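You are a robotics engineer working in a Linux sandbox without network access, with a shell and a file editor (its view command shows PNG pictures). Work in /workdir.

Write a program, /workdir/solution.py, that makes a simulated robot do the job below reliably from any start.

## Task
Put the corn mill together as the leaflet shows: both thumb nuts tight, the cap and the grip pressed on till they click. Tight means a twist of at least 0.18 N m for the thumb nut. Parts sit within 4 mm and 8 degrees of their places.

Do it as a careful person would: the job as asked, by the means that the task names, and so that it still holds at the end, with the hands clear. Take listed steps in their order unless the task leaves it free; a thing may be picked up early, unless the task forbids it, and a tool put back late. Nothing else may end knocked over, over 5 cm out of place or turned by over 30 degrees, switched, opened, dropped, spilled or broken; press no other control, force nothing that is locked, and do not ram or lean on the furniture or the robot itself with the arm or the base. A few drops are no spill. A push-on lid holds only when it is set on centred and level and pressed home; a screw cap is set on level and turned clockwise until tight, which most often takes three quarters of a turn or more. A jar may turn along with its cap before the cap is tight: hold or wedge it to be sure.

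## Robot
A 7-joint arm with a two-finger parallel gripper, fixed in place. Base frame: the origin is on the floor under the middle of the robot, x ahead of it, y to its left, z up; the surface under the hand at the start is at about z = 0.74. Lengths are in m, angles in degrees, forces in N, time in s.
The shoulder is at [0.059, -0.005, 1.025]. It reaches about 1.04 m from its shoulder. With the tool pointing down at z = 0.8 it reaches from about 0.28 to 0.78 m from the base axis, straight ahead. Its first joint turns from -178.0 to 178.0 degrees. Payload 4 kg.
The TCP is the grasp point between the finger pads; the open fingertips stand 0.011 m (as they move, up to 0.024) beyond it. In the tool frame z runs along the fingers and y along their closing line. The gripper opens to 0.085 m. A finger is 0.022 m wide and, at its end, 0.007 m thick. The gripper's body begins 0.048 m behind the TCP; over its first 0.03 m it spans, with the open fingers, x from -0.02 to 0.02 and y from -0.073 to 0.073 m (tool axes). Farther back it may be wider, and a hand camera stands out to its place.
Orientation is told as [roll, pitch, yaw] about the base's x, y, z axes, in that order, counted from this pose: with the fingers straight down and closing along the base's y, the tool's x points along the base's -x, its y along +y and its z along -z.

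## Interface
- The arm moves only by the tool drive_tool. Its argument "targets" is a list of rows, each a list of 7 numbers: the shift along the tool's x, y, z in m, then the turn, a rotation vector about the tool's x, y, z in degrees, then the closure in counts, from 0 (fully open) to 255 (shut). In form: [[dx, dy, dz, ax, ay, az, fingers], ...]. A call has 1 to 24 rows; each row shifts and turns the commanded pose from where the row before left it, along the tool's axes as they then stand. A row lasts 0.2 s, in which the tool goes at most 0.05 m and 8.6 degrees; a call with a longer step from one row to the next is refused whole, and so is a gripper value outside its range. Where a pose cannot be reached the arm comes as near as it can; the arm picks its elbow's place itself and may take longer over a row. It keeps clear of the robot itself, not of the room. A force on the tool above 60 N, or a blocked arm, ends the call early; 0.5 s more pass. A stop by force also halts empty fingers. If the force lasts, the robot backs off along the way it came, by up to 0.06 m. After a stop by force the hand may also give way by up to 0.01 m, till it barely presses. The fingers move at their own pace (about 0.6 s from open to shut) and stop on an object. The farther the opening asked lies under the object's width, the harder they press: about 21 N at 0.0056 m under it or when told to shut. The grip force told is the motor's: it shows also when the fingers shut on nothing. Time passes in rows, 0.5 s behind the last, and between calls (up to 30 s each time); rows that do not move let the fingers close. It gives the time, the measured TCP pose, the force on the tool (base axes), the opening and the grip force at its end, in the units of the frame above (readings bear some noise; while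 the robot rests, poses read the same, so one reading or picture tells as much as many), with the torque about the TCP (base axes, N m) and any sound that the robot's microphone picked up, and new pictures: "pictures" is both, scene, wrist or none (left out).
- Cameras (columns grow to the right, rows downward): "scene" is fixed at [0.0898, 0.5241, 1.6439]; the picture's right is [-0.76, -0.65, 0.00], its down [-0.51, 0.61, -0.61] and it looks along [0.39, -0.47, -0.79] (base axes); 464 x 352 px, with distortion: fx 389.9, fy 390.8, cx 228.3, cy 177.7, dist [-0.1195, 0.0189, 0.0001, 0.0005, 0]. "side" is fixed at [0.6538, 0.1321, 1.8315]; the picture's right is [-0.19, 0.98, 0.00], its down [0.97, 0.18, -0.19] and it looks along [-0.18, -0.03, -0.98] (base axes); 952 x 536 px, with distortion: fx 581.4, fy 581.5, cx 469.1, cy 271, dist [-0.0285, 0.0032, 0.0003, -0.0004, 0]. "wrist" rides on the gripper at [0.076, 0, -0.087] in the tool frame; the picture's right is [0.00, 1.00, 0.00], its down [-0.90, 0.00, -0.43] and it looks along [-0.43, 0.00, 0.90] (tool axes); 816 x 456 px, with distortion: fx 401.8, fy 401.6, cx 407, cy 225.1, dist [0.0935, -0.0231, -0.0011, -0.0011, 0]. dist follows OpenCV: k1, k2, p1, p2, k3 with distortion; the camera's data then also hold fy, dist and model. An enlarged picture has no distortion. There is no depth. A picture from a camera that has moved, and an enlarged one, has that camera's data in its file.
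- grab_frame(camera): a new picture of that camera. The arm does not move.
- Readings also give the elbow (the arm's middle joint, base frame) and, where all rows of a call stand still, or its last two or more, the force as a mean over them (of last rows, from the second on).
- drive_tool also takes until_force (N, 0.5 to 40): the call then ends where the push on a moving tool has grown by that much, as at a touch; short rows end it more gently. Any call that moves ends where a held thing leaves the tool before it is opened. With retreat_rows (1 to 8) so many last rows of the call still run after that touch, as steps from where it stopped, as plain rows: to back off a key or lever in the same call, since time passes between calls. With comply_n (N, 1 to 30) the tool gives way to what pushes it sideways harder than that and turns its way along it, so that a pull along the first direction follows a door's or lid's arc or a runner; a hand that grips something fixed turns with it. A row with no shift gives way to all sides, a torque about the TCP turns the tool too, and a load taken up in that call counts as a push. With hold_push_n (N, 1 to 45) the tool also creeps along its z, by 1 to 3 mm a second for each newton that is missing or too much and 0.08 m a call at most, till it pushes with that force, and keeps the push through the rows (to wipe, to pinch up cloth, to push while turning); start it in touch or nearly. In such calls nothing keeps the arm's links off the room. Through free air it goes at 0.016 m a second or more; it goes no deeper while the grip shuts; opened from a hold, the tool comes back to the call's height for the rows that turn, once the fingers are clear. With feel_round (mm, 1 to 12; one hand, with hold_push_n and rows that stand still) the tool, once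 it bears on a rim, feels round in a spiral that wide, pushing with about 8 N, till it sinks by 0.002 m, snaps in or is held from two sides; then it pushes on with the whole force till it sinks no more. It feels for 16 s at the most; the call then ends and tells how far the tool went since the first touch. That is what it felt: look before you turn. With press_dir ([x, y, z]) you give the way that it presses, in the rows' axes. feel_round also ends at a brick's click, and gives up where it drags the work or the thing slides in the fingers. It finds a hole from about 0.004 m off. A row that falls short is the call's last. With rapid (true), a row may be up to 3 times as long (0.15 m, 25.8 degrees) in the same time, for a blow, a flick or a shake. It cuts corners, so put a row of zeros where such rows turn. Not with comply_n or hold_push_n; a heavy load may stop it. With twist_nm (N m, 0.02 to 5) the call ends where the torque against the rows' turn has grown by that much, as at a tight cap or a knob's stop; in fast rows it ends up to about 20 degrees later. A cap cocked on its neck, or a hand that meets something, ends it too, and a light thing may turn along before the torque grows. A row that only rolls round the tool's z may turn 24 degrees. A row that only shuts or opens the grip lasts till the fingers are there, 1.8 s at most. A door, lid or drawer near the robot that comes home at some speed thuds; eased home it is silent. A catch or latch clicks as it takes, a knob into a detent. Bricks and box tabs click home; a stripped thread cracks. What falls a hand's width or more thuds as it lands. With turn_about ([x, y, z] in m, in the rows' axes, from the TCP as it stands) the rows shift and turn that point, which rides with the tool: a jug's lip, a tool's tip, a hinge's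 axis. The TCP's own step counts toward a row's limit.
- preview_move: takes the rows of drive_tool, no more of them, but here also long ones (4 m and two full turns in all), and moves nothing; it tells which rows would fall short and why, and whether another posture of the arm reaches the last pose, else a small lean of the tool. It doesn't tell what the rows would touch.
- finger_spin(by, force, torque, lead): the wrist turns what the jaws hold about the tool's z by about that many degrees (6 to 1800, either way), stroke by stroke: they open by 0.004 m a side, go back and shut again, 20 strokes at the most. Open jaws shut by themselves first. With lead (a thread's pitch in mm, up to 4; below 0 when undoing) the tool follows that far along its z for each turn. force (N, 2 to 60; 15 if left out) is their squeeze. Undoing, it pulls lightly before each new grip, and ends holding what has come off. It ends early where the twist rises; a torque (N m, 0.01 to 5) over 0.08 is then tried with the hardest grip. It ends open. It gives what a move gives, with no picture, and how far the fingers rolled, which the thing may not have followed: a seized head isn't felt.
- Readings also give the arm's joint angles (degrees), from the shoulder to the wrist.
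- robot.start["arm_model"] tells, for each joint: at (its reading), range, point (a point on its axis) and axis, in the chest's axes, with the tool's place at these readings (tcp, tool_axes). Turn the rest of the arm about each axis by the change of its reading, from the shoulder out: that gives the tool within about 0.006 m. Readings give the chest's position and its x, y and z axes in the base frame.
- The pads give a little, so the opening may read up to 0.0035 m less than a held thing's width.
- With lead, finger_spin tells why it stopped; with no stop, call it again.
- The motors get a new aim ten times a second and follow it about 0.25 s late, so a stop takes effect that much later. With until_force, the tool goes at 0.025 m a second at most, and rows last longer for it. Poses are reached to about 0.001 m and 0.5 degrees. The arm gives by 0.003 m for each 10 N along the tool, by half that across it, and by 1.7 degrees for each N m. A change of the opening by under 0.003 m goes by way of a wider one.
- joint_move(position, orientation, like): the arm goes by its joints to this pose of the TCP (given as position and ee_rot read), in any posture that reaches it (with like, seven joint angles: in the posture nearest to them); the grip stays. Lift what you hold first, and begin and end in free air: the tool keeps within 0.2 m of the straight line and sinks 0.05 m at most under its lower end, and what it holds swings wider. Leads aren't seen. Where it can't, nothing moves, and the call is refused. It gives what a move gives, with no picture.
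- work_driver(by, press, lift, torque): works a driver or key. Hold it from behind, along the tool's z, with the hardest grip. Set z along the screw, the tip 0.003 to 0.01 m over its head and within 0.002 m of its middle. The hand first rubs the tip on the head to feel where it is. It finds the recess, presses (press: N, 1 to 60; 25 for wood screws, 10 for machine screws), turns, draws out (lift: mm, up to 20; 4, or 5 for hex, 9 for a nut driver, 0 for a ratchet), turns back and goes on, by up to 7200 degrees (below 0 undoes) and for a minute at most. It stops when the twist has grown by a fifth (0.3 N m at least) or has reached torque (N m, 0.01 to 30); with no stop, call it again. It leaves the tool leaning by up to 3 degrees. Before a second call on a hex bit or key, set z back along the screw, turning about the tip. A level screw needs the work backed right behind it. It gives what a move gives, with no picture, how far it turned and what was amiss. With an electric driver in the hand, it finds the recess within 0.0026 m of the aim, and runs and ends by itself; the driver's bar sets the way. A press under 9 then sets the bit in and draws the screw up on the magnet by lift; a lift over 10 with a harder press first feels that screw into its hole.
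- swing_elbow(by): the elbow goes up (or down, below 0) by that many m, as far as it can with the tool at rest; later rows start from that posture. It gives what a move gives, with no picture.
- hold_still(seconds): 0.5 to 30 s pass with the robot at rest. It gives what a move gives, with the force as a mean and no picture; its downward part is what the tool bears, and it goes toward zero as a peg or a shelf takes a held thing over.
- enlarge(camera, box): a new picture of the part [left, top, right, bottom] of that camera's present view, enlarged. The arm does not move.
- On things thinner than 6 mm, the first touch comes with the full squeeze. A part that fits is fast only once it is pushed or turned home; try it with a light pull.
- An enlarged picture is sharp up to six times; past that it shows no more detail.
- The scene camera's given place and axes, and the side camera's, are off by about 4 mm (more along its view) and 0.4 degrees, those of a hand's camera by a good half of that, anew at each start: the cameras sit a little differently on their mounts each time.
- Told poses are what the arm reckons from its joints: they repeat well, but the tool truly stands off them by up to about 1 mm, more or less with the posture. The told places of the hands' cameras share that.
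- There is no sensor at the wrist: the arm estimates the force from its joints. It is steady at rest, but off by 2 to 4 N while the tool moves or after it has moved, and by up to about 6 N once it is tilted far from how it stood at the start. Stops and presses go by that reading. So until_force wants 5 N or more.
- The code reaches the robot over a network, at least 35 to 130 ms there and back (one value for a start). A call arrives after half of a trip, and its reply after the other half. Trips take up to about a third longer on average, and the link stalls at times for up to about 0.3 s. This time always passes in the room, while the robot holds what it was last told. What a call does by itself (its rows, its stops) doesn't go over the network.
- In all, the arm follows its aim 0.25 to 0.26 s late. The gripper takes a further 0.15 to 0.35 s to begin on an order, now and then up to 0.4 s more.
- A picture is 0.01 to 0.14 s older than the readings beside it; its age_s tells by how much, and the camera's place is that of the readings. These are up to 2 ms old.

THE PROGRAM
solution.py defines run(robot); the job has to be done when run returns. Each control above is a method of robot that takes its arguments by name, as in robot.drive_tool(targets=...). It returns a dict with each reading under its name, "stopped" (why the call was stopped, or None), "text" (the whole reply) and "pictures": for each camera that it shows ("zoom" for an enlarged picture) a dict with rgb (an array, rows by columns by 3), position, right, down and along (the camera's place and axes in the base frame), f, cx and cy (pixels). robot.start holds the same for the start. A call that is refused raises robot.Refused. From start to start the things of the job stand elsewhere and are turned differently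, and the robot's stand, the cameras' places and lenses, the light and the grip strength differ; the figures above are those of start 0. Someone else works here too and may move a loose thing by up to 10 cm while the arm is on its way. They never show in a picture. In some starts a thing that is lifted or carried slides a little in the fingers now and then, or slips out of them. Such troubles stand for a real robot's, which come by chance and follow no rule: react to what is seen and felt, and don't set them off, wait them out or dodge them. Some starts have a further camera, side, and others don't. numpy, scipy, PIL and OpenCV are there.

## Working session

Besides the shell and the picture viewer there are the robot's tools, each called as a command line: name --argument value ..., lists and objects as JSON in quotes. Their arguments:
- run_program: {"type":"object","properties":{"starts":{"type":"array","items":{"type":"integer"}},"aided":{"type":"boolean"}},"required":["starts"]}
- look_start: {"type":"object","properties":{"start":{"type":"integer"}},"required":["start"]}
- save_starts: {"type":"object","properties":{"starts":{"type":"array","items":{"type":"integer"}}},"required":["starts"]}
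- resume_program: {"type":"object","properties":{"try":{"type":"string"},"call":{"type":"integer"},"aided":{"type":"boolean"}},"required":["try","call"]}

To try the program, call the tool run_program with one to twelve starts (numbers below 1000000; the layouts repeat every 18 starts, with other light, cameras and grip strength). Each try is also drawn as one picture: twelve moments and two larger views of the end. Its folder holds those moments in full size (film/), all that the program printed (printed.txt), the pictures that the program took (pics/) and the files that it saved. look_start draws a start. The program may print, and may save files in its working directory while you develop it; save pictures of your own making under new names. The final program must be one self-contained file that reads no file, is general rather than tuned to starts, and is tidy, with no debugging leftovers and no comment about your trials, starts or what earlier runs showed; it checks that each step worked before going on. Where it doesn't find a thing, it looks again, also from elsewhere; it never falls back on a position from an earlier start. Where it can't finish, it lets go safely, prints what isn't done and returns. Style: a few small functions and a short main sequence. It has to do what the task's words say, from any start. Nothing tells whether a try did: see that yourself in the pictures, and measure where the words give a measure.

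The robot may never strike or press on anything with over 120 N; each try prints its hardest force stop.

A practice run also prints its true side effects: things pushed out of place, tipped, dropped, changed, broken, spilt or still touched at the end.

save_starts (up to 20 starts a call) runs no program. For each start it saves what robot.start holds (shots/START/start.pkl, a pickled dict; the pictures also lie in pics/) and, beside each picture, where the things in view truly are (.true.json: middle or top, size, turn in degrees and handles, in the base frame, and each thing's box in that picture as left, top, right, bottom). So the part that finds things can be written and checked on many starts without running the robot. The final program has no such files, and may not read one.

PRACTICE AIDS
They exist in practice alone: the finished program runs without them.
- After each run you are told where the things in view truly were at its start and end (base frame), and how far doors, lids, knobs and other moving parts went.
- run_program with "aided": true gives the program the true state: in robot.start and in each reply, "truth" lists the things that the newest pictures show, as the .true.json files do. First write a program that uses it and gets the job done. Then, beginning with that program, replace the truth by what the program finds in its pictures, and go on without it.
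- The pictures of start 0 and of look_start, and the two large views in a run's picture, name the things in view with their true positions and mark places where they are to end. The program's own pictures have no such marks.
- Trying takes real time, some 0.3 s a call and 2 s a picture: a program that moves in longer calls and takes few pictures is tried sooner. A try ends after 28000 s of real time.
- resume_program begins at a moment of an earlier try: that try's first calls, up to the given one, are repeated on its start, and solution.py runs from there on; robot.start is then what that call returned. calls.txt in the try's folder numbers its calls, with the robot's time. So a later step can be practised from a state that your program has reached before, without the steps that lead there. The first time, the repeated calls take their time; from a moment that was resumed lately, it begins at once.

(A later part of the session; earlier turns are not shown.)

run_program --starts '[144,145,146,147,150,152,153,154,157,159,160,161]'

```text
start 144: the program ran to its end; ended at 1121 s after 514 calls; force stops 0; side effects: none; picture: runs/028_start144/film.png
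truly, at the start (base frame, m): mill body middle [0.636, 0.107, 0.825], turned -87.0 degrees; meal drawer middle [0.467, 0.183, 0.76], turned 64.0 degrees; burr ring middle [0.44, 0.31, 0.753], turned -177.0 degrees; burr spindle middle [0.571, 0.467, 0.815], turned 133.0 degrees; copper hopper middle [0.623, 0.334, 0.778], turned -174.0 degrees; bridge bar middle [0.705, -0.16, 0.757], turned -90.0 degrees; mill crank middle [0.595, -0.202, 0.767], turned 149.0 degrees; thumb nut middle [0.54, -0.025, 0.75], turned 114.0 degrees; thumb nut middle [0.471, -0.203, 0.747], turned -70.0 degrees; spindle cap middle [0.722, -0.051, 0.761], turned 91.0 degrees; crank grip middle [0.386, -0.117, 0.754], turned -72.0 degrees
truly, at the end (base frame, m): mill body middle [0.636, 0.107, 0.825], turned -87.0 degrees; meal drawer middle [0.611, 0.106, 0.774], turned -87.0 degrees; burr ring middle [0.636, 0.107, 0.835], turned -144.0 degrees; burr spindle middle [0.636, 0.107, 0.885], turned -88.0 degrees; copper hopper middle [0.636, 0.107, 0.858], turned 153.0 degrees; bridge bar middle [0.636, 0.107, 0.897], turned -87.0 degrees; mill crank middle [0.639, 0.06, 0.934], turned -87.0 degrees; thumb nut middle [0.639, 0.039, 0.909], turned -97.0 degrees; thumb nut middle [0.632, 0.175, 0.909], turned -1.0 degrees; spindle cap middle [0.636, 0.107, 0.948], turned -175.0 degrees; crank grip middle [0.641, 0.011, 0.947], turned -132.0 degrees; crank board middle [0.615, -0.16, 0.746], turned -90.0 degrees; mill leaflet middle [0.878, 0.053, 0.873], turned -89.0 degrees
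The mill is put together.

start 145: the program ran to its end; ended at 1181 s after 495 calls; force stops 0; side effects: none; picture: runs/028_start145/film.png
truly, at the start (base frame, m): mill body middle [0.661, 0.137, 0.825], turned -32.0 degrees; meal drawer middle [0.68, 0.327, 0.772], turned -122.0 degrees; burr ring middle [0.504, 0.427, 0.765], turned 61.0 degrees; burr spindle middle [0.584, 0.472, 0.815], turned -176.0 degrees; copper hopper middle [0.737, 0.5, 0.778], turned 67.0 degrees; bridge bar middle [0.52, -0.226, 0.757], turned 7.0 degrees; mill crank middle [0.748, -0.196, 0.766], turned -34.0 degrees; thumb nut middle [0.451, 0.283, 0.747], turned 104.0 degrees; thumb nut middle [0.486, 0.184, 0.747], turned 19.0 degrees; spindle cap middle [0.758, -0.11, 0.749], turned 115.0 degrees; crank grip middle [0.493, 0.009, 0.773], turned 178.0 degrees; hopper board middle [0.622, 0.421, 0.746], turned -97.0 degrees
truly, at the end (base frame, m): mill body middle [0.626, 0.13, 0.825], turned -37.0 degrees; meal drawer middle [0.611, 0.11, 0.774], turned -37.0 degrees; burr ring middle [0.627, 0.13, 0.835], turned 139.0 degrees; burr spindle middle [0.626, 0.13, 0.885], turned 143.0 degrees; copper hopper middle [0.627, 0.13, 0.858], turned 106.0 degrees; bridge bar middle [0.626, 0.129, 0.897], turned -36.0 degrees; mill crank middle [0.665, 0.101, 0.934], turned -37.0 degrees; thumb nut middle [0.68, 0.089, 0.909], turned 124.0 degrees; thumb nut middle [0.571, 0.171, 0.909], turned -172.0 degrees; spindle cap middle [0.626, 0.13, 0.948], turned -102.0 degrees; crank grip middle [0.704, 0.072, 0.947], turned -137.0 degrees; crank board middle [0.615, -0.11, 0.746], turned -90.0 degrees; mill leaflet middle [0.89, 0.12, 0.873], turned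 -89.0 degrees
The mill is put together.

start 146: the program ran to its end; ended at 1188 s after 539 calls; force stops 0; side effects: none; picture: runs/028_start146/film.png
truly, at the start (base frame, m): mill body middle [0.67, 0.01, 0.825], turned 81.0 degrees; meal drawer middle [0.581, 0.375, 0.772], turned 24.0 degrees; burr ring middle [0.448, 0.066, 0.753], turned -70.0 degrees; burr spindle middle [0.677, 0.226, 0.815], turned 116.0 degrees; copper hopper middle [0.708, 0.431, 0.774], turned 50.0 degrees; bridge bar middle [0.629, -0.136, 0.754], turned -170.0 degrees; mill crank middle [0.494, -0.092, 0.755], turned -61.0 degrees; thumb nut middle [0.46, -0.235, 0.747], turned 107.0 degrees; thumb nut middle [0.518, -0.213, 0.759], turned -122.0 degrees; spindle cap middle [0.637, -0.326, 0.761], turned 138.0 degrees; crank grip middle [0.651, -0.38, 0.773], turned -54.0 degrees; hopper board middle [0.631, 0.275, 0.746], turned -82.0 degrees
truly, at the end (base frame, m): mill body middle [0.574, 0.007, 0.825], turned 82.0 degrees; meal drawer middle [0.599, 0.004, 0.774], turned 82.0 degrees; burr ring middle [0.575, 0.007, 0.835], turned 154.0 degrees; burr spindle middle [0.575, 0.006, 0.885], turned 82.0 degrees; copper hopper middle [0.575, 0.008, 0.858], turned -117.0 degrees; bridge bar middle [0.574, 0.006, 0.897], turned -98.0 degrees; mill crank middle [0.581, 0.053, 0.934], turned 82.0 degrees; thumb nut middle [0.584, 0.074, 0.909], turned 85.0 degrees; thumb nut middle [0.564, -0.06, 0.909], turned -27.0 degrees; spindle cap middle [0.575, 0.006, 0.948], turned 85.0 degrees; crank grip middle [0.589, 0.101, 0.947], turned -179.0 degrees; hopper board middle [0.631, 0.275, 0.746], turned -82.0 degrees
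[747] the fingers did not shut on the nut as they should; The mill is put together.

start 147: the program ran to its end; ended at 1279 s after 593 calls; force stops 0; side effects: none; picture: runs/028_start147/film.png
truly, at the start (base frame, m): mill body middle [0.551, -0.426, 0.825], turned -133.0 degrees; meal drawer middle [0.646, -0.331, 0.772], turned 43.0 degrees; burr ring middle [0.599, -0.19, 0.765], turned -93.0 degrees; burr spindle middle [0.708, -0.154, 0.815], turned -14.0 degrees; copper hopper middle [0.801, -0.254, 0.778], turned 111.0 degrees; bridge bar middle [0.221, -0.613, 0.757], turned 52.0 degrees; mill crank middle [0.456, -0.552, 0.767], turned 145.0 degrees; thumb nut middle [0.451, -0.279, 0.747], turned 60.0 degrees; thumb nut middle [0.286, -0.686, 0.759], turned 9.0 degrees; spindle cap middle [0.27, -0.409, 0.751], turned -130.0 degrees; crank grip middle [0.366, -0.414, 0.761], turned -146.0 degrees
truly, at the end (base frame, m): mill body middle [0.551, -0.426, 0.825], turned -133.0 degrees; meal drawer middle [0.533, -0.409, 0.774], turned -133.0 degrees; burr ring middle [0.55, -0.427, 0.835], turned -68.0 degrees; burr spindle middle [0.55, -0.427, 0.885], turned 137.0 degrees; copper hopper middle [0.549, -0.426, 0.858], turned 62.0 degrees; bridge bar middle [0.55, -0.426, 0.897], turned -133.0 degrees; mill crank middle [0.517, -0.461, 0.934], turned -134.0 degrees; thumb nut middle [0.597, -0.376, 0.909], turned 61.0 degrees; thumb nut middle [0.505, -0.476, 0.909], turned -34.0 degrees; spindle cap middle [0.55, -0.427, 0.948], turned 128.0 degrees; crank grip middle [0.483, -0.496, 0.947], turned 114.0 degrees; crank board middle [0.345, -0.586, 0.746], turned -133.0 degrees; mill leaflet middle [0.709,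 -0.602, 0.873], turned -132.0 degrees
[254] slip; The mill is put together.

start 150: the program ran to its end; ended at 3175 s after 1451 calls; force stops 0; side effects: none; picture: runs/028_start150/film.png
truly, at the start (base frame, m): mill body middle [0.643, 0.055, 0.825], turned 17.0 degrees; meal drawer middle [0.643, 0.236, 0.772], turned -87.0 degrees; burr ring middle [0.554, 0.352, 0.765], turned -81.0 degrees; burr spindle middle [0.458, 0.204, 0.803], turned 61.0 degrees; copper hopper middle [0.74, 0.428, 0.773], turned -5.0 degrees; bridge bar middle [0.662, -0.289, 0.757], turned 155.0 degrees; mill crank middle [0.467, -0.294, 0.762], turned -64.0 degrees; thumb nut middle [0.75, -0.093, 0.752], turned -93.0 degrees; thumb nut middle [0.468, -0.099, 0.747], turned -109.0 degrees; spindle cap middle [0.569, -0.207, 0.761], turned 151.0 degrees; crank grip middle [0.603, -0.152, 0.773], turned -135.0 degrees; crank board middle [0.615, -0.21, 0.746], turned -90.0 degrees
truly, at the end (base frame, m): mill body middle [0.609, 0.054, 0.825], turned 17.0 degrees; meal drawer middle [0.615, 0.03, 0.774], turned 17.0 degrees; burr ring middle [0.609, 0.054, 0.835], turned 52.0 degrees; burr spindle middle [0.608, 0.054, 0.885], turned 16.0 degrees; copper hopper middle [0.608, 0.054, 0.858], turned 33.0 degrees; bridge bar middle [0.608, 0.054, 0.897], turned -163.0 degrees; mill crank middle [0.654, 0.067, 0.934], turned 16.0 degrees; thumb nut middle [0.674, 0.074, 0.909], turned -41.0 degrees; thumb nut middle [0.543, 0.034, 0.909], turned -112.0 degrees; spindle cap middle [0.608, 0.054, 0.948], turned 44.0 degrees; crank grip middle [0.172, -0.018, 0.06], turned 52.0 degrees; mill leaflet middle [0.89, 0.026, 0.873], turned -93.0 degrees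; crank board middle [0.615, -0.21, 0.746], turned -90.0 degrees
[241] slip; [292] slip; [1207] slip; [1477] not found: grip, grip; [1754] not found: grip, grip; [2033] not found: grip, grip; [2336] not found: grip, grip; [2615] not found: grip, grip; [2892] not found: grip, grip; [3158] not found: grip, grip; Not done: grip (not found: grip, grip).

start 152: the program ran to its end; ended at 1230 s after 545 calls; force stops 0; side effects: none; picture: runs/028_start152/film.png
truly, at the start (base frame, m): mill body middle [0.418, -0.371, 0.825], turned -120.0 degrees; meal drawer middle [0.665, -0.34, 0.772], turned 146.0 degrees; burr ring middle [0.526, -0.55, 0.753], turned -137.0 degrees; burr spindle middle [0.571, -0.09, 0.75], turned -93.0 degrees; copper hopper middle [0.725, -0.193, 0.778], turned 67.0 degrees; bridge bar middle [0.359, -0.766, 0.756], turned 146.0 degrees; mill crank middle [0.38, -0.6, 0.767], turned -114.0 degrees; thumb nut middle [0.445, -0.738, 0.747], turned -5.0 degrees; thumb nut middle [0.274, -0.582, 0.759], turned -14.0 degrees; spindle cap middle [0.493, -0.598, 0.749], turned 79.0 degrees; crank grip middle [0.199, -0.52, 0.761], turned 161.0 degrees
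truly, at the end (base frame, m): mill body middle [0.418, -0.371, 0.825], turned -120.0 degrees; meal drawer middle [0.397, -0.358, 0.774], turned -120.0 degrees; burr ring middle [0.418, -0.371, 0.835], turned 150.0 degrees; burr spindle middle [0.418, -0.371, 0.885], turned -120.0 degrees; copper hopper middle [0.419, -0.37, 0.858], turned -92.0 degrees; bridge bar middle [0.417, -0.371, 0.897], turned 60.0 degrees; mill crank middle [0.394, -0.413, 0.934], turned -120.0 degrees; thumb nut middle [0.384, -0.43, 0.909], turned -124.0 degrees; thumb nut middle [0.452, -0.312, 0.909], turned -76.0 degrees; spindle cap middle [0.418, -0.371, 0.948], turned -86.0 degrees; crank grip middle [0.37, -0.455, 0.947], turned -134.0 degrees; crank board middle [0.322, -0.619, 0.746], turned -135.0 degrees
The mill is put together.

start 153: the program ran to its end; ended at 1262 s after 579 calls; force stops 0; side effects: none; picture: runs/028_start153/film.png
truly, at the start (base frame, m): mill body middle [0.61, -0.019, 0.825], turned -90.0 degrees; meal drawer middle [0.687, 0.22, 0.772], turned -138.0 degrees; burr ring middle [0.445, 0.07, 0.753], turned 104.0 degrees; burr spindle middle [0.407, 0.15, 0.75], turned -73.0 degrees; copper hopper middle [0.653, 0.425, 0.778], turned 122.0 degrees; bridge bar middle [0.677, -0.242, 0.757], turned 102.0 degrees; mill crank middle [0.601, -0.197, 0.767], turned -113.0 degrees; thumb nut middle [0.466, -0.179, 0.747], turned 50.0 degrees; thumb nut middle [0.601, -0.373, 0.759], turned -9.0 degrees; spindle cap middle [0.744, -0.108, 0.749], turned -67.0 degrees; crank grip middle [0.464, -0.279, 0.761], turned -52.0 degrees; crank board middle [0.615, -0.26, 0.746], turned -90.0 degrees
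truly, at the end (base frame, m): mill body middle [0.61, -0.019, 0.825], turned -90.0 degrees; meal drawer middle [0.585, -0.019, 0.774], turned -90.0 degrees; burr ring middle [0.611, -0.018, 0.835], turned -103.0 degrees; burr spindle middle [0.611, -0.019, 0.885], turned -91.0 degrees; copper hopper middle [0.611, -0.018, 0.858], turned -4.0 degrees; bridge bar middle [0.611, -0.019, 0.897], turned 90.0 degrees; mill crank middle [0.61, -0.068, 0.934], turned -91.0 degrees; thumb nut middle [0.61, -0.087, 0.909], turned -72.0 degrees; thumb nut middle [0.611, 0.049, 0.909], turned -109.0 degrees; spindle cap middle [0.611, -0.02, 0.948], turned -7.0 degrees; crank grip middle [0.61, -0.116, 0.947], turned 19.0 degrees; mill leaflet middle [0.89, 0.013, 0.873], turned -88.0 degrees; crank board middle [0.615, -0.26, 0.746], turned -90.0 degrees
[528] slip; [1092] slip; The mill is put together.

start 154: the program ran to its end; ended at 1373 s after 663 calls; force stops 0; side effects: none; picture: runs/028_start154/film.png
truly, at the start (base frame, m): mill body middle [0.443, -0.083, 0.825], turned 172.0 degrees; meal drawer middle [0.712, 0.024, 0.768], turned 25.0 degrees; burr ring middle [0.451, 0.15, 0.753], turned -94.0 degrees; burr spindle middle [0.528, 0.224, 0.815], turned -54.0 degrees; copper hopper middle [0.705, 0.28, 0.778], turned 20.0 degrees; bridge bar middle [0.616, -0.371, 0.757], turned 54.0 degrees; mill crank middle [0.609, -0.075, 0.755], turned -82.0 degrees; thumb nut middle [0.747, -0.375, 0.75], turned -23.0 degrees; thumb nut middle [0.753, -0.301, 0.75], turned -96.0 degrees; spindle cap middle [0.536, -0.469, 0.761], turned -111.0 degrees; crank grip middle [0.451, -0.44, 0.754], turned 89.0 degrees
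truly, at the end (base frame, m): mill body middle [0.443, -0.084, 0.825], turned 172.0 degrees; meal drawer middle [0.448, -0.059, 0.774], turned 172.0 degrees; burr ring middle [0.444, -0.084, 0.835], turned -120.0 degrees; burr spindle middle [0.443, -0.084, 0.885], turned -8.0 degrees; copper hopper middle [0.444, -0.083, 0.858], turned 101.0 degrees; bridge bar middle [0.444, -0.084, 0.897], turned -7.0 degrees; mill crank middle [0.396, -0.077, 0.934], turned 172.0 degrees; thumb nut middle [0.376, -0.075, 0.909], turned 143.0 degrees; thumb nut middle [0.511, -0.092, 0.909], turned -28.0 degrees; spindle cap middle [0.444, -0.084, 0.948], turned -59.0 degrees; crank grip middle [0.348, -0.07, 0.947], turned -13.0 degrees
[337] slip; [542] the fingers did not shut on the nut as they should; [1165] slip; The mill is put together.

start 157: the program ran to its end; ended at 1574 s after 719 calls; force stops 0; side effects: none; picture: runs/028_start157/film.png
truly, at the start (base frame, m): mill body middle [0.649, 0.111, 0.825], turned 100.0 degrees; meal drawer middle [0.613, 0.276, 0.772], turned -93.0 degrees; burr ring middle [0.412, 0.233, 0.753], turned -143.0 degrees; burr spindle middle [0.465, 0.372, 0.815], turned -171.0 degrees; copper hopper middle [0.635, 0.491, 0.776], turned -143.0 degrees; bridge bar middle [0.705, -0.16, 0.757], turned -90.0 degrees; mill crank middle [0.451, 0.06, 0.755], turned 106.0 degrees; thumb nut middle [0.6, -0.025, 0.75], turned -124.0 degrees; thumb nut middle [0.438, -0.113, 0.747], turned 117.0 degrees; spindle cap middle [0.76, -0.213, 0.749], turned 172.0 degrees; crank grip middle [0.641, -0.214, 0.773], turned -17.0 degrees
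truly, at the end (base frame, m): mill body middle [0.552, 0.091, 0.825], turned 101.0 degrees; meal drawer middle [0.577, 0.096, 0.774], turned 101.0 degrees; burr ring middle [0.552, 0.091, 0.835], turned -35.0 degrees; burr spindle middle [0.553, 0.091, 0.885], turned -170.0 degrees; copper hopper middle [0.552, 0.092, 0.858], turned -123.0 degrees; bridge bar middle [0.553, 0.092, 0.897], turned 101.0 degrees; mill crank middle [0.545, 0.139, 0.934], turned 100.0 degrees; thumb nut middle [0.54, 0.158, 0.909], turned 162.0 degrees; thumb nut middle [0.565, 0.025, 0.909], turned 143.0 degrees; spindle cap middle [0.553, 0.091, 0.948], turned -89.0 degrees; crank grip middle [0.537, 0.187, 0.947], turned -144.0 degrees; hopper board middle [0.582, 0.358, 0.746], turned -93.0 degrees
[303] the drawer does not go into its opening; [385] in recovery: the drawer found no level place; [409] TWISTED [136.9, -31.4, 145.4, 66.7, 13.8, 87.3, -79.3]; [581] slip; [635] slip; The mill is put together.

start 159: the program ran to its end; ended at 2205 s after 1096 calls; force stops 0; side effects: none; picture: runs/028_start159/film.png
truly, at the start (base frame, m): mill body middle [0.577, -0.435, 0.825], turned -113.0 degrees; meal drawer middle [0.654, -0.09, 0.772], turned -141.0 degrees; burr ring middle [0.567, -0.145, 0.76], turned -1.0 degrees; burr spindle middle [0.433, -0.297, 0.803], turned 43.0 degrees; copper hopper middle [0.846, -0.17, 0.778], turned 110.0 degrees; bridge bar middle [0.405, -0.739, 0.754], turned 180.0 degrees; mill crank middle [0.299, -0.502, 0.767], turned 124.0 degrees; thumb nut middle [0.287, -0.414, 0.747], turned 61.0 degrees; thumb nut middle [0.372, -0.474, 0.759], turned 77.0 degrees; spindle cap middle [0.155, -0.539, 0.751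], turned 46.0 degrees; crank grip middle [0.213, -0.511, 0.761], turned 35.0 degrees; hopper board middle [0.71, -0.196, 0.746], turned -127.0 degrees
truly, at the end (base frame, m): mill body middle [0.537, -0.395, 0.825], turned -113.0 degrees; meal drawer middle [0.514, -0.385, 0.774], turned -113.0 degrees; burr ring middle [0.537, -0.395, 0.835], turned 104.0 degrees; burr spindle middle [0.537, -0.395, 0.885], turned -114.0 degrees; copper hopper middle [0.537, -0.395, 0.858], turned 91.0 degrees; bridge bar middle [0.536, -0.395, 0.897], turned 67.0 degrees; mill crank middle [0.518, -0.44, 0.934], turned -114.0 degrees; thumb nut middle [0.564, -0.332, 0.909], turned -9.0 degrees; thumb nut middle [0.51, -0.458, 0.909], turned 55.0 degrees; spindle cap middle [0.537, -0.395, 0.948], turned -166.0 degrees; crank grip middle [0.498, -0.484, 0.947], turned -18.0 degrees; mill leaflet middle [0.725, -0.597, 0.873], turned -135.0 degrees
[220] slip; [344] slip; [615] slip; [725] slip; [901] the nut has left the fingers; [984] slip; [1226] slip; [1862] the crank does not go down into its place; [2117] slip; The mill is put together.

start 160: the program ran to its end; ended at 1205 s after 554 calls; force stops 0; side effects: none; picture: runs/028_start160/film.png
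truly, at the start (base frame, m): mill body middle [0.625, -0.025, 0.825], turned -92.0 degrees; meal drawer middle [0.431, 0.194, 0.76], turned -3.0 degrees; burr ring middle [0.509, 0.262, 0.765], turned 100.0 degrees; burr spindle middle [0.606, 0.381, 0.815], turned 137.0 degrees; copper hopper middle [0.637, 0.296, 0.778], turned -171.0 degrees; bridge bar middle [0.391, -0.213, 0.745], turned 36.0 degrees; mill crank middle [0.745, -0.012, 0.755], turned 83.0 degrees; thumb nut middle [0.704, -0.277, 0.759], turned -51.0 degrees; thumb nut middle [0.508, 0.019, 0.747], turned 65.0 degrees; spindle cap middle [0.584, -0.361, 0.761], turned 161.0 degrees; crank grip middle [0.762, -0.297, 0.761], turned -56.0 degrees; crank board middle [0.62, -0.263, 0.746], turned -91.0 degrees
truly, at the end (base frame, m): mill body middle [0.625, -0.025, 0.825], turned -92.0 degrees; meal drawer middle [0.6, -0.023, 0.774], turned -92.0 degrees; burr ring middle [0.626, -0.025, 0.835], turned 123.0 degrees; burr spindle middle [0.625, -0.024, 0.885], turned -93.0 degrees; copper hopper middle [0.626, -0.026, 0.858], turned 120.0 degrees; bridge bar middle [0.625, -0.024, 0.897], turned -92.0 degrees; mill crank middle [0.623, -0.072, 0.934], turned -93.0 degrees; thumb nut middle [0.628, 0.043, 0.909], turned -103.0 degrees; thumb nut middle [0.622, -0.093, 0.909], turned -59.0 degrees; spindle cap middle [0.625, -0.024, 0.948], turned -23.0 degrees; crank grip middle [0.621, -0.12, 0.947], turned -115.0 degrees; crank board middle [0.62, -0.263, 0.746], turned -91.0 degrees; mill leaflet middle [0.888, -0.009, 0.873], turned -89.0 degrees
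[472] slip; The mill is put together.

start 161: the program ran to its end; ended at 1119 s after 502 calls; force stops 0; side effects: none; picture: runs/028_start161/film.png
truly, at the start (base frame, m): mill body middle [0.646, 0.075, 0.825], turned -87.0 degrees; meal drawer middle [0.623, 0.271, 0.772], turned 166.0 degrees; burr ring middle [0.439, 0.366, 0.753], turned -178.0 degrees; burr spindle middle [0.536, 0.455, 0.815], turned -48.0 degrees; copper hopper middle [0.72, 0.429, 0.778], turned 20.0 degrees; bridge bar middle [0.678, -0.18, 0.757], turned -93.0 degrees; mill crank middle [0.569, -0.168, 0.767], turned -160.0 degrees; thumb nut middle [0.451, 0.022, 0.747], turned 59.0 degrees; thumb nut middle [0.646, -0.048, 0.759], turned 127.0 degrees; spindle cap middle [0.557, -0.267, 0.761], turned -69.0 degrees; crank grip middle [0.5, 0.088, 0.761], turned -149.0 degrees
truly, at the end (base frame, m): mill body middle [0.646, 0.075, 0.825], turned -87.0 degrees; meal drawer middle [0.621, 0.073, 0.774], turned -87.0 degrees; burr ring middle [0.646, 0.076, 0.835], turned -1.0 degrees; burr spindle middle [0.646, 0.075, 0.885], turned 92.0 degrees; copper hopper middle [0.646, 0.076, 0.858], turned 144.0 degrees; bridge bar middle [0.646, 0.075, 0.897], turned -87.0 degrees; mill crank middle [0.648, 0.027, 0.934], turned -88.0 degrees; thumb nut middle [0.642, 0.143, 0.909], turned -103.0 degrees; thumb nut middle [0.649, 0.008, 0.909], turned -130.0 degrees; spindle cap middle [0.646, 0.075, 0.948], turned 159.0 degrees; crank grip middle [0.65, -0.021, 0.947], turned -130.0 degrees; mill leaflet middle [0.89, 0.072, 0.873], turned -88.0 degrees; crank board middle [0.615, -0.16, 0.746], turned -90.0 degrees
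The mill is put together.
```

```bash
cd /workdir; sed -n '/== grip/,$p' runs/028_start150/log.txt | head -8 | cut -c1-230; echo; sed -n '/== drawer/,/== ring/p' runs/028_start157/log.txt | tail -n +13 | cut -c1-140; echo; grep -B3 -A3 "did not shut" runs/028_start146/log.txt runs/028_start154/log.txt | cut -d- -f2- | cut -c1-140
```

```text
[1178] == grip cpu 132 q [12.8, 34.1, 15.0, 64.1, -8.9, 82.5, -118.1]
[1186]  crank 0.68 [-1.   0.5  0.9] [ 0.6  3.2 -0.2]
[1192] pick grip cost 0.3 lean 12 seen 0.81/0.78 [-0.2 -0.4  0. ]
[1207] TROUBLE the arm was stopped: stopped in row 18: the held thing left the tool; the commanded pose is now the measured one
[1259] rummage grip 0.21 at [100.  -0. 208.] tilt 8
[1289] rummage grip 0.21 at [ 33.  22. 137.] tilt 39
[1352] rummage grip 0.24 at [ 99.  -1. 209.] tilt 8
[1380] rummage grip 0.19 at [ 16.   7. 140.] tilt 23

[151] room: tow 10 blocking ['crank', 'crank']
[160] pick crank cost 0.2 lean 0 seen 0.72/0.73 [-0.3  0.4 -0.1]
[174]  hold 0.89 0.89 w 24.0 [0.  0.  0.4] [-0.  -0.6  0.2]
[183]  down [ 0.2  0.1 -0.9]
[187]  put 0.91 [ 0.6  0.7 -0.1]
[187] room: tow 10 blocking []
[205]  towed [-95.7 -18.7   0. ] of [-98.3 -18.5   0. ] [12.3, 5.4, 0.1] w 72.0
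[231] mill 0.71 at [0.5549 0.0905 0.7395] 100.2 [0, np.float64(-0.39)]
[231] room: tow 0 blocking []
[251] pick drawer cost 0.7 lean 0 seen 0.71/0.65 [ 0.9  0.1 -0.2]
[273]  hold 0.53 0.66 w 56.8 [ 0.2  0.1 -1.9] [ 0.5 -0.8 -1.9]
[300]  in [ 48.6 -57.4   4.9]
[303] TROUBLE the drawer does not go into its opening
[312]  hold 0.56 0.59 w 56.8 [-0.7 -0.  -0.1] [-0.2  2.3  0.2]
[385]  down [ 345.4 -177.3  265.9]
[385] TROUBLE in recovery: the drawer found no level place
[395]  hold 0.61 0.61 w 56.4 [-0.7 -0.2  0.3] [-0.3  2.   0.4]
[403]  down [0.1 0.  0.4]
[407]  put 0.65 [ 0.6 -0.6 -0.3]
[409] TWISTED [136.9, -31.4, 145.4, 66.7, 13.8, 87.3, -79.3]
[455] mill 0.71 at [0.5526 0.0909 0.7391] 100.4 [0, np.float64(-0.4)]
[455] room: tow 0 blocking []
[471] pick drawer cost 0.2 lean 0 seen 0.64/0.65 [-0.6 -0.1 -0.8]
[487]  hold 0.61 0.61 w 56.4 [-0.2  0.1 -0. ] [-0.  -0.6 -0.2]
[497]  in [0.4 0.3 0.1]
[512]  pushed 0.1
[514] == ring cpu 124 q [12.5, 48.9, 4.7, 62.7, -3.8, 68.5, 2.5]

[734] == nut cpu 84 q [-21.5, 32.0, -26.5, 76.4, 15.3, 75.1, -18.9]
[738] pick nut cost 0.4 lean 0 seen 0.81/0.87 [ 0.2 -0.5  0. ]
[747]  width 0.0
runs/028_start146/log.txt:[747] TROUBLE the fingers did not shut on the nut as they should
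[782] inspect nut: nut 0.87 at [ 0.412 -0.17   0.74 ] tilt 0
[791] pick nut cost 0.5 lean 0 seen 0.87/0.87 [ 0.2 -0.3  0.1]
[808]  hold 0.88 0.88 w 27.9 [ 0.4  0.2 -0.3] [ 0.1 -0.2 -0. ]
-
[521]  put 0.81 [-0.2  0.1  0. ]
[531] pick nut cost 0.4 lean 0 seen 0.86/0.83 [ 0.3  0.4 -0. ]
[542]  width 0.0
runs/028_start154/log.txt:[542] TROUBLE the fingers did not shut on the nut as they should
[575] inspect nut: nut 0.84 at [ 0.422 -0.181  0.74 ] tilt 0
[586] pick nut cost 0.6 lean -12 seen 0.85/0.84 [-0.1 -0.2 -0.1]
[598]  hold 0.89 0.89 w 27.7 [-0.4 -0.1  0.2] [-0.1  0.5  0. ]
```

```bash
cd /workdir; tail -n +13 runs/028_start159/log.txt | grep -v "spin \|base \|confirm\|press\|room" | cut -c1-125 | sed 's/TROUBLE the arm was stopped: //'
```

```text
[173] pick spindle cost 0.3 lean 0 seen 0.52/0.53 [-0.2  0.5 -0. ]
[189]  hold 0.63 0.63 w 12.0 [-1.1  0.1 -0. ] [ 0.3  0.5 -0. ]
[198]  down [ 1.1  0.  -0.4]
[201]  put 0.47 [-0.6 -0.6 -0. ]
[208] pick nut cost 0.4 lean 0 seen 0.83/0.83 [0. 0. 0.]
[220] stopped in row 2: the held thing left the tool; the commanded pose is now the measured one
[254] inspect nut: nut 0.86 at [ 0.377 -0.476  0.752] tilt 0
[262] pick nut cost 0.4 lean 0 seen 0.85/0.86 [0.1 0.4 0.1]
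[277]  hold 0.91 0.91 w 26.9 [-0.3  0.1 -0.1] [ 0.   0.3 -0. ]
[286]  down [-0.1 -0.6 -0. ]
[290]  put 0.88 [-0.5 -0.3  0. ]
[306]  towed [-41.3  39.4   1.3] of [-42.4  42.5   0. ] [10.5, -8.2, 1.2] w 72.0
[322] mill 0.75 at [ 0.5369 -0.3939  0.7393] -112.9 [np.float64(0.64), 0]
[329] pick drawer cost 0.2 lean 0 seen 0.66/0.57 [-1.1  0.8 -0.5]
[344] stopped in row 7: the held thing left the tool; the commanded pose is now the measured one
[378] inspect drawer: drawer 0.50 at [ 0.654 -0.091  0.752] tilt 0
[384] pick drawer cost 0.2 lean 0 seen 0.61/0.50 [-0.2 -0.2  0.3]
[405]  hold 0.61 0.61 w 55.9 [-0.9  0.2  0.9] [ 0.1 -0.8 -0.3]
[417]  in [-0.2 -1.   0.2]
[432]  pushed -0.4
[435] == ring cpu 91 q [-52.3, 38.4, -14.9, 86.2, 10.8, 56.9, 11.7]
[448] pick ring cost 1.6 lean -12 seen 0.81/0.80 [-0.3  0.   0.2]
[466]  hold 0.81 0.81 w 55.7 [-0.2 -0.1 -0.4] [ 0.1 -0.3 -0. ]
[476]  down [-0.4 -0.   0.9]
[480] == spindle cpu 102 q [-44.8, 48.6, -27.7, 61.2, 33.1, 75.6, 83.8]
[489] pick spindle cost 0.3 lean 0 seen 0.50/0.53 [ 0.6 -0.  -0. ]
[515]  hold 0.72 0.72 w 12.0 [-0.1 -0.1  0.4] [ 0.   0.3 -0. ]
[527]  down [0.5 0.  0.6]
[532] == hopper cpu 103 q [-42.3, 46.4, -7.3, 48.8, 5.6, 84.7, 104.1]
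[540] pick hopper cost 1.1 lean 24 seen 0.92/0.90 [ 0.1  0.3 -0.4]
[557]  hold 0.89 0.89 w 5.5 [-3.3 -0.1 -1.3] [1.1 0.3 0.2]
[575]  down [ 0.3 -0.1  0.3]
[579] == bar cpu 105 q [-13.2, 30.8, 26.8, 90.6, 6.7, 45.9, -52.3]
[590] pick bar cost 8.4 lean 45 seen 0.85/0.92 [0.6 0.2 0.2]
[615] stopped in row 15: the held thing left the tool; the commanded pose is now the measured on
[654] inspect bar: bar 0.92 at [ 0.574 -0.105  0.74 ] tilt 0
[664] pick bar cost 0.4 lean 0 seen 0.94/0.92 [-0.4  0.1  0.3]
[676]  hold 0.88 0.88 w 23.9 [-0.5 -0.1 -0.6] [-0.   0.4 -0.1]
[684]  down [-0.2  0.1 34.7]
[685]  pin 0.90 [1.22 0.28 0.  ] left [-0.02 -0.08  0.1 ]
[698]  down [-0.2  0.2  0.9]
[701] == nut cpu 115 q [-46.3, 47.6, -18.6, 47.7, 14.0, 86.3, 99.5]
[711] pick nut cost 0.4 lean 0 seen 0.83/0.87 [ 0.1 -0.9  0.1]
[725] stopped in row 9: the held thing left the tool; the commanded pose is now the measured one
[760] inspect nut: nut 0.63 at [ 0.293 -0.453  0.755] tilt 180
[794] pick crank cost 0.4 lean 0 seen 0.79/0.72 [ 0.6  0.4 -0.1]
[816]  hold 0.56 0.66 w 23.9 [-2.4 -0.   0.4] [-0.   2.3 -0.2]
[835]  down [ 0.8 -0.2  0.1]
[840]  put 0.68 [ 0.4 -0.4  0. ]
[876] pick nut cost 1.0 lean 180 seen 0.66/0.63 [ 0.  -0.5  0.1]
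[894]  hold 0.66 0.66 w 27.1 [ 0.8 -0.1  0.1] [ 0.  -1.1 -0. ]
[901]  down [-0.7 -0.2  7.3]
[901] TROUBLE the nut has left the fingers
[937] inspect nut: nut 0.72 at [ 0.331 -0.49   0.767] tilt 175
[971] pick nut cost 1.6 lean 180 seen 0.68/0.72 [-0.5  0.2  0. ]
[984] stopped in row 7: the held thing left the tool; the commanded pose is now the measured one
[1016] inspect nut: nut 0.72 at [ 0.331 -0.488  0.767] tilt 175
[1050] pick nut cost 1.6 lean 180 seen 0.70/0.72 [-0.  -0.2  0. ]
[1066]  hold 0.68 0.68 w 27.1 [-0.4 -0.  -0.9] [ 0.  -0.6 -0. ]
[1075]  down [ 0.6 -0.2 -1.6]
[1078]  put 0.68 [ 1.8 -0.7 -0. ]
[1083] inspect nut: nut 0.68 at [ 0.333 -0.49   0.767] tilt 180
[1116] pick nut cost 8.9 lean 180 seen 0.65/0.68 [-0.6 -0.7  0.1]
[1140]  hold 0.68 0.68 w 27.1 [-0.2 -0.  -0.4] [0.  0.9 0. ]
[1149]  down [-0.2 -0.1 -0.9]
[1153]  put 0.70 [-1.5 -0.6 -0. ]
[1161] inspect nut: nut 0.63 at [ 0.285 -0.423  0.754] tilt 90
[1174] pick nut cost 5.9 lean -45 seen 0.74/0.63 [-0.4 -0.1  0. ]
[1190]  hold 0.72 0.72 w 26.9 [ 0.5 -0.1 -0.2] [-0. -0.  0.]
[1199]  down [ 0.4 -0.2  0.5]
[1204]  put 0.79 [1.3 0.1 0. ]
[1209] pick nut cost 0.4 lean 0 seen 0.86/0.63 [-0.8  0.   0.1]
[1226] stopped in row 7: the held thing left the tool; the commanded pose is now the measured on
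[1259] inspect nut: nut 0.86 at [ 0.383 -0.3    0.74 ] tilt 0
[1268] pick nut cost 0.4 lean 0 seen 0.85/0.86 [0.1 0.1 0.1]
[1287]  hold 0.88 0.88 w 27.1 [ 0.2 -0.1  0.3] [-0.   0.1 -0. ]
[1296]  down [0.1 0.5 6.3]
[1514] == nut cpu 599 q [-48.9, 49.6, -43.3, 49.7, 31.6, 90.1, -26.9]
[1520] pick nut cost 0.5 lean 0 seen 0.88/0.86 [ 0.3 -0.6  0.1]
[1540]  hold 0.89 0.89 w 26.9 [-0.3 -0.1 -0.3] [-0.   0.2 -0. ]
[1550]  down [0.4 0.3 6. ]
[1776] == crank cpu 601 q [-56.3, 55.6, -42.0, 35.6, 33.7, 95.9, -20.1]
[1789]  pinch 7.6
[1798] pick crank cost 0.1 lean 0 seen 0.76/0.72 [ 0.3 -0.1  0. ]
[1822]  hold 0.60 0.73 w 23.9 [ 4.2 -0.2 -8.3] [-0.5  4.6 -0.3]
[1836]  down [-0.5 -0.6 36.2]
[1837]  hold 0.75 0.75 w 23.9 [ 0.2  0.  -0.4] [-0.   0.6 -0. ]
[1841]  down [-0.1 -0.4 36.9]
[1843]  hold 0.76 0.76 w 23.9 [ 0.4  0.  -0.4] [-0.  -0.2 -0. ]
[1846]  down [-0.   0.  37.5]
[1848]  hold 0.76 0.76 w 23.9 [ 0.4 -0.1 -0.4] [-0.  -0.1  0.1]
[1851]  down [-0.2 -0.1 37.6]
[1853]  hold 0.77 0.77 w 23.9 [ 0.5 -0.  -0.5] [-0.  -0.4  0. ]
[1856]  down [ 0.1 -0.2 38.2]
[1858]  hold 0.75 0.75 w 23.9 [ 0.3 -0.  -0.4] [-0.  -0.1 -0. ]
[1861]  down [-0.2 -0.7 38.4]
[1862] TROUBLE the crank does not go down into its place
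[1871]  hold 0.76 0.76 w 23.9 [-0.4 -0.2  0.3] [-0.   1.1  0.1]
[1874]  down [1.5 0.5 9.5]
[1879]  put 0.58 [-0.8  0.3  0. ]
[1898] forgetting crank 0.62
[1917] mill 0.76 at [ 0.5371 -0.3936  0.7396] -112.9 [0, 0]
[1934] inspect crank: crank 0.69 at [ 0.458 -0.208  0.74 ] tilt 0
[1950]  pinch 7.6
[1958] pick crank cost 0.1 lean 0 seen 0.77/0.69 [-0.2 -0.  -0.1]
[1982]  hold 0.64 0.64 w 23.9 [ 0.3 -0.1 -0.3] [ 0.   0.4 -0.4]
[1994]  down [0.7 0.9 2. ]
[1998] == cap cpu 629 q [-33.5, 46.7, 19.2, 42.7, -14.4, 92.4, -66.9]
[2005]  crank 0.63 [-0.4 -0.1  0.6] [-0.1  3.7 -0.4]
[2013] pick cap cost 7.8 lean 60 seen 0.90/0.86 [-0.7  0.1  0.1]
[2031]  hold 0.90 0.90 w 21.2 [-1.7  0.1 -0.5] [-0. -1. -0.]
[2040]  down [-0.5 -0.2 -1.8]
[2045]  put 0.89 [-0.1  0.8  0. ]
[2050] pick cap cost 0.2 lean 0 seen 0.89/0.86 [0.3 0.1 0. ]
[2075]  hold 0.86 0.86 w 21.2 [-0.4  0.  -0.1] [-0.   0.4  0. ]
[2084]  down [0.  0.  0.1]
[2092] == grip cpu 635 q [-44.2, 47.2, -13.9, 40.5, 10.3, 93.1, 117.5]
[2099]  crank 0.58 [-0.5  0.4  0.3] [ 0.1  3.4 -0.3]
[2104] pick grip cost 0.3 lean 12 seen 0.86/0.78 [ 0.5 -0.1 -0. ]
[2117] stopped in row 17: the held thing left the tool; the commanded pose is now the measured o
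[2149] inspect grip: grip 0.88 at [ 0.418 -0.519  0.752] tilt 0
[2158]  crank 0.56 [ 0.1 -0.3 -0.1] [ 0.2  3.2 -0.1]
[2163] pick grip cost 0.3 lean 12 seen 0.94/0.88 [-0.2 -0.5 -0.1]
[2182]  hold 0.75 0.75 w 29.7 [-0.9 -0.  -0.2] [0.  0.2 0. ]
[2189]  down [-0.3 -0.9  1.1]
[2201]  crank 0.61 [-0.2 -0.3  0.4] [-0.3  3.4 -0.8]
```

```bash
cd /workdir; awk '$2>=228 && $2<=412 {printf "%s:%s:%s ", $1,$2,substr($4,1,3)}' runs/028_start157/calls.txt; echo; head -c 600 runs/028_start157/calls.txt | tail -c 200; ls runs/028_start157/film; cat my/resume.py; cat my/callof.py
```

```text
122:228.0:dri 123:230.6:swi 124:230.7:enl 125:244.0:dri 126:248.0:dri 127:248.9:swi 128:249.8:swi 129:250.6:swi 130:250.7:enl 131:252.8:dri 132:253.9:dri 133:254.9:dri 134:256.3:dri 135:257.2:dri 136:258.0:dri 137:260.1:dri 138:261.3:dri 139:262.1:dri 140:263.8:dri 141:265.0:dri 142:266.2:swi 143:267.0:swi 144:267.9:swi 145:268.9:dri 146:270.1:dri 147:271.2:swi 148:272.1:swi 149:273.0:swi 150:273.0:enl 151:287.3:dri 152:292.6:dri 153:294.6:dri 154:296.0:dri 155:297.4:dri 156:299.0:dri 157:300.4:dri 158:302.8:dri 159:304.4:dri 160:306.5:swi 161:309.6:dri 162:310.7:swi 163:311.6:swi 164:312.5:swi 165:312.6:enl 166:329.4:dri 167:330.2:dri 168:330.9:dri 169:331.7:dri 170:332.5:dri 171:333.2:dri 172:334.0:dri 173:339.4:dri 174:344.8:dri 175:350.2:dri 176:355.7:dri 177:361.5:dri 178:366.8:dri 179:372.2:dri 180:377.7:dri 181:383.1:dri 182:384.9:dri 183:385.8:dri 184:387.3:swi 185:388.2:swi 186:389.1:swi 187:392.8:dri 188:395.4:swi 189:395.4:enl 190:396.7:dri 191:397.5:dri 192:398.2:dri 193:399.0:dri 194:399.8:dri 195:400.6:dri 196:402.3:dri 197:403.4:dri 198:404.6:dri 199:405.9:dri 200:407.1:dri 201:407.1:enl 202:409.2:dri 203:410.1:dri 204:411.7:dri 
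wing_elbow
22 59.6 s swing_elbow
23 62.2 s drive_tool
24 62.3 s enlarge
25 65.0 s drive_tool
26 66.8 s swing_elbow
27 68.7 s swing_elbow
28 70.6 s swing_elbow
29 70.7 s enlarge
30 74.3 s swing_elbow
300_0s.png
01_65s.png
02_102s.png
03_169s.png
04_244s.png
05_350s.png
06_492s.png
07_684s.png
08_894s.png
09_1130s.png
10_1359s.png
11_1574s.png


def restore(robot, folder, index):
    s = pickle.load(open(f"/workdir/runs/{folder}/state{index}.pkl", "rb"))
    lens = {**s["lens"], "rgb": np.zeros(s["lens"]["rgb"], np.uint8)}
    robot.start = {**s["start"], **robot.start, "pictures": {"wrist": lens}}
    robot.start["arm_model"], robot.start["chest position"] = s["start"]["arm_model"], s["start"]["chest position"]
    b = Bench(robot)
    for t, (T, score, mounted) in zip([b.mill, *b.parts, *b.scenery], s["things"]):
        t.T, t.score, t.mounted = T, score, mounted
    b.mount.T, b.mount.stiff = s["mount"]
    if s["napkin"] is not None:
        b.napkin.shape = Shape([Lathe(s["napkin"])])
    b.footing, b.arm.aim, b.arm.opening = s["footing"], s["aim"], s["opening"]
    return b
# callof.py RUN index -> the call number to resume from
import sys,pickle
t=pickle.load(open(f'/workdir/runs/{sys.argv[1]}/state{sys.argv[2]}.pkl','rb'))['t']
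print(t,[l.strip() for l in open(f'/workdir/runs/{sys.argv[1]}/calls.txt') if abs(float(l.split()[1])-t)<0.45])
```

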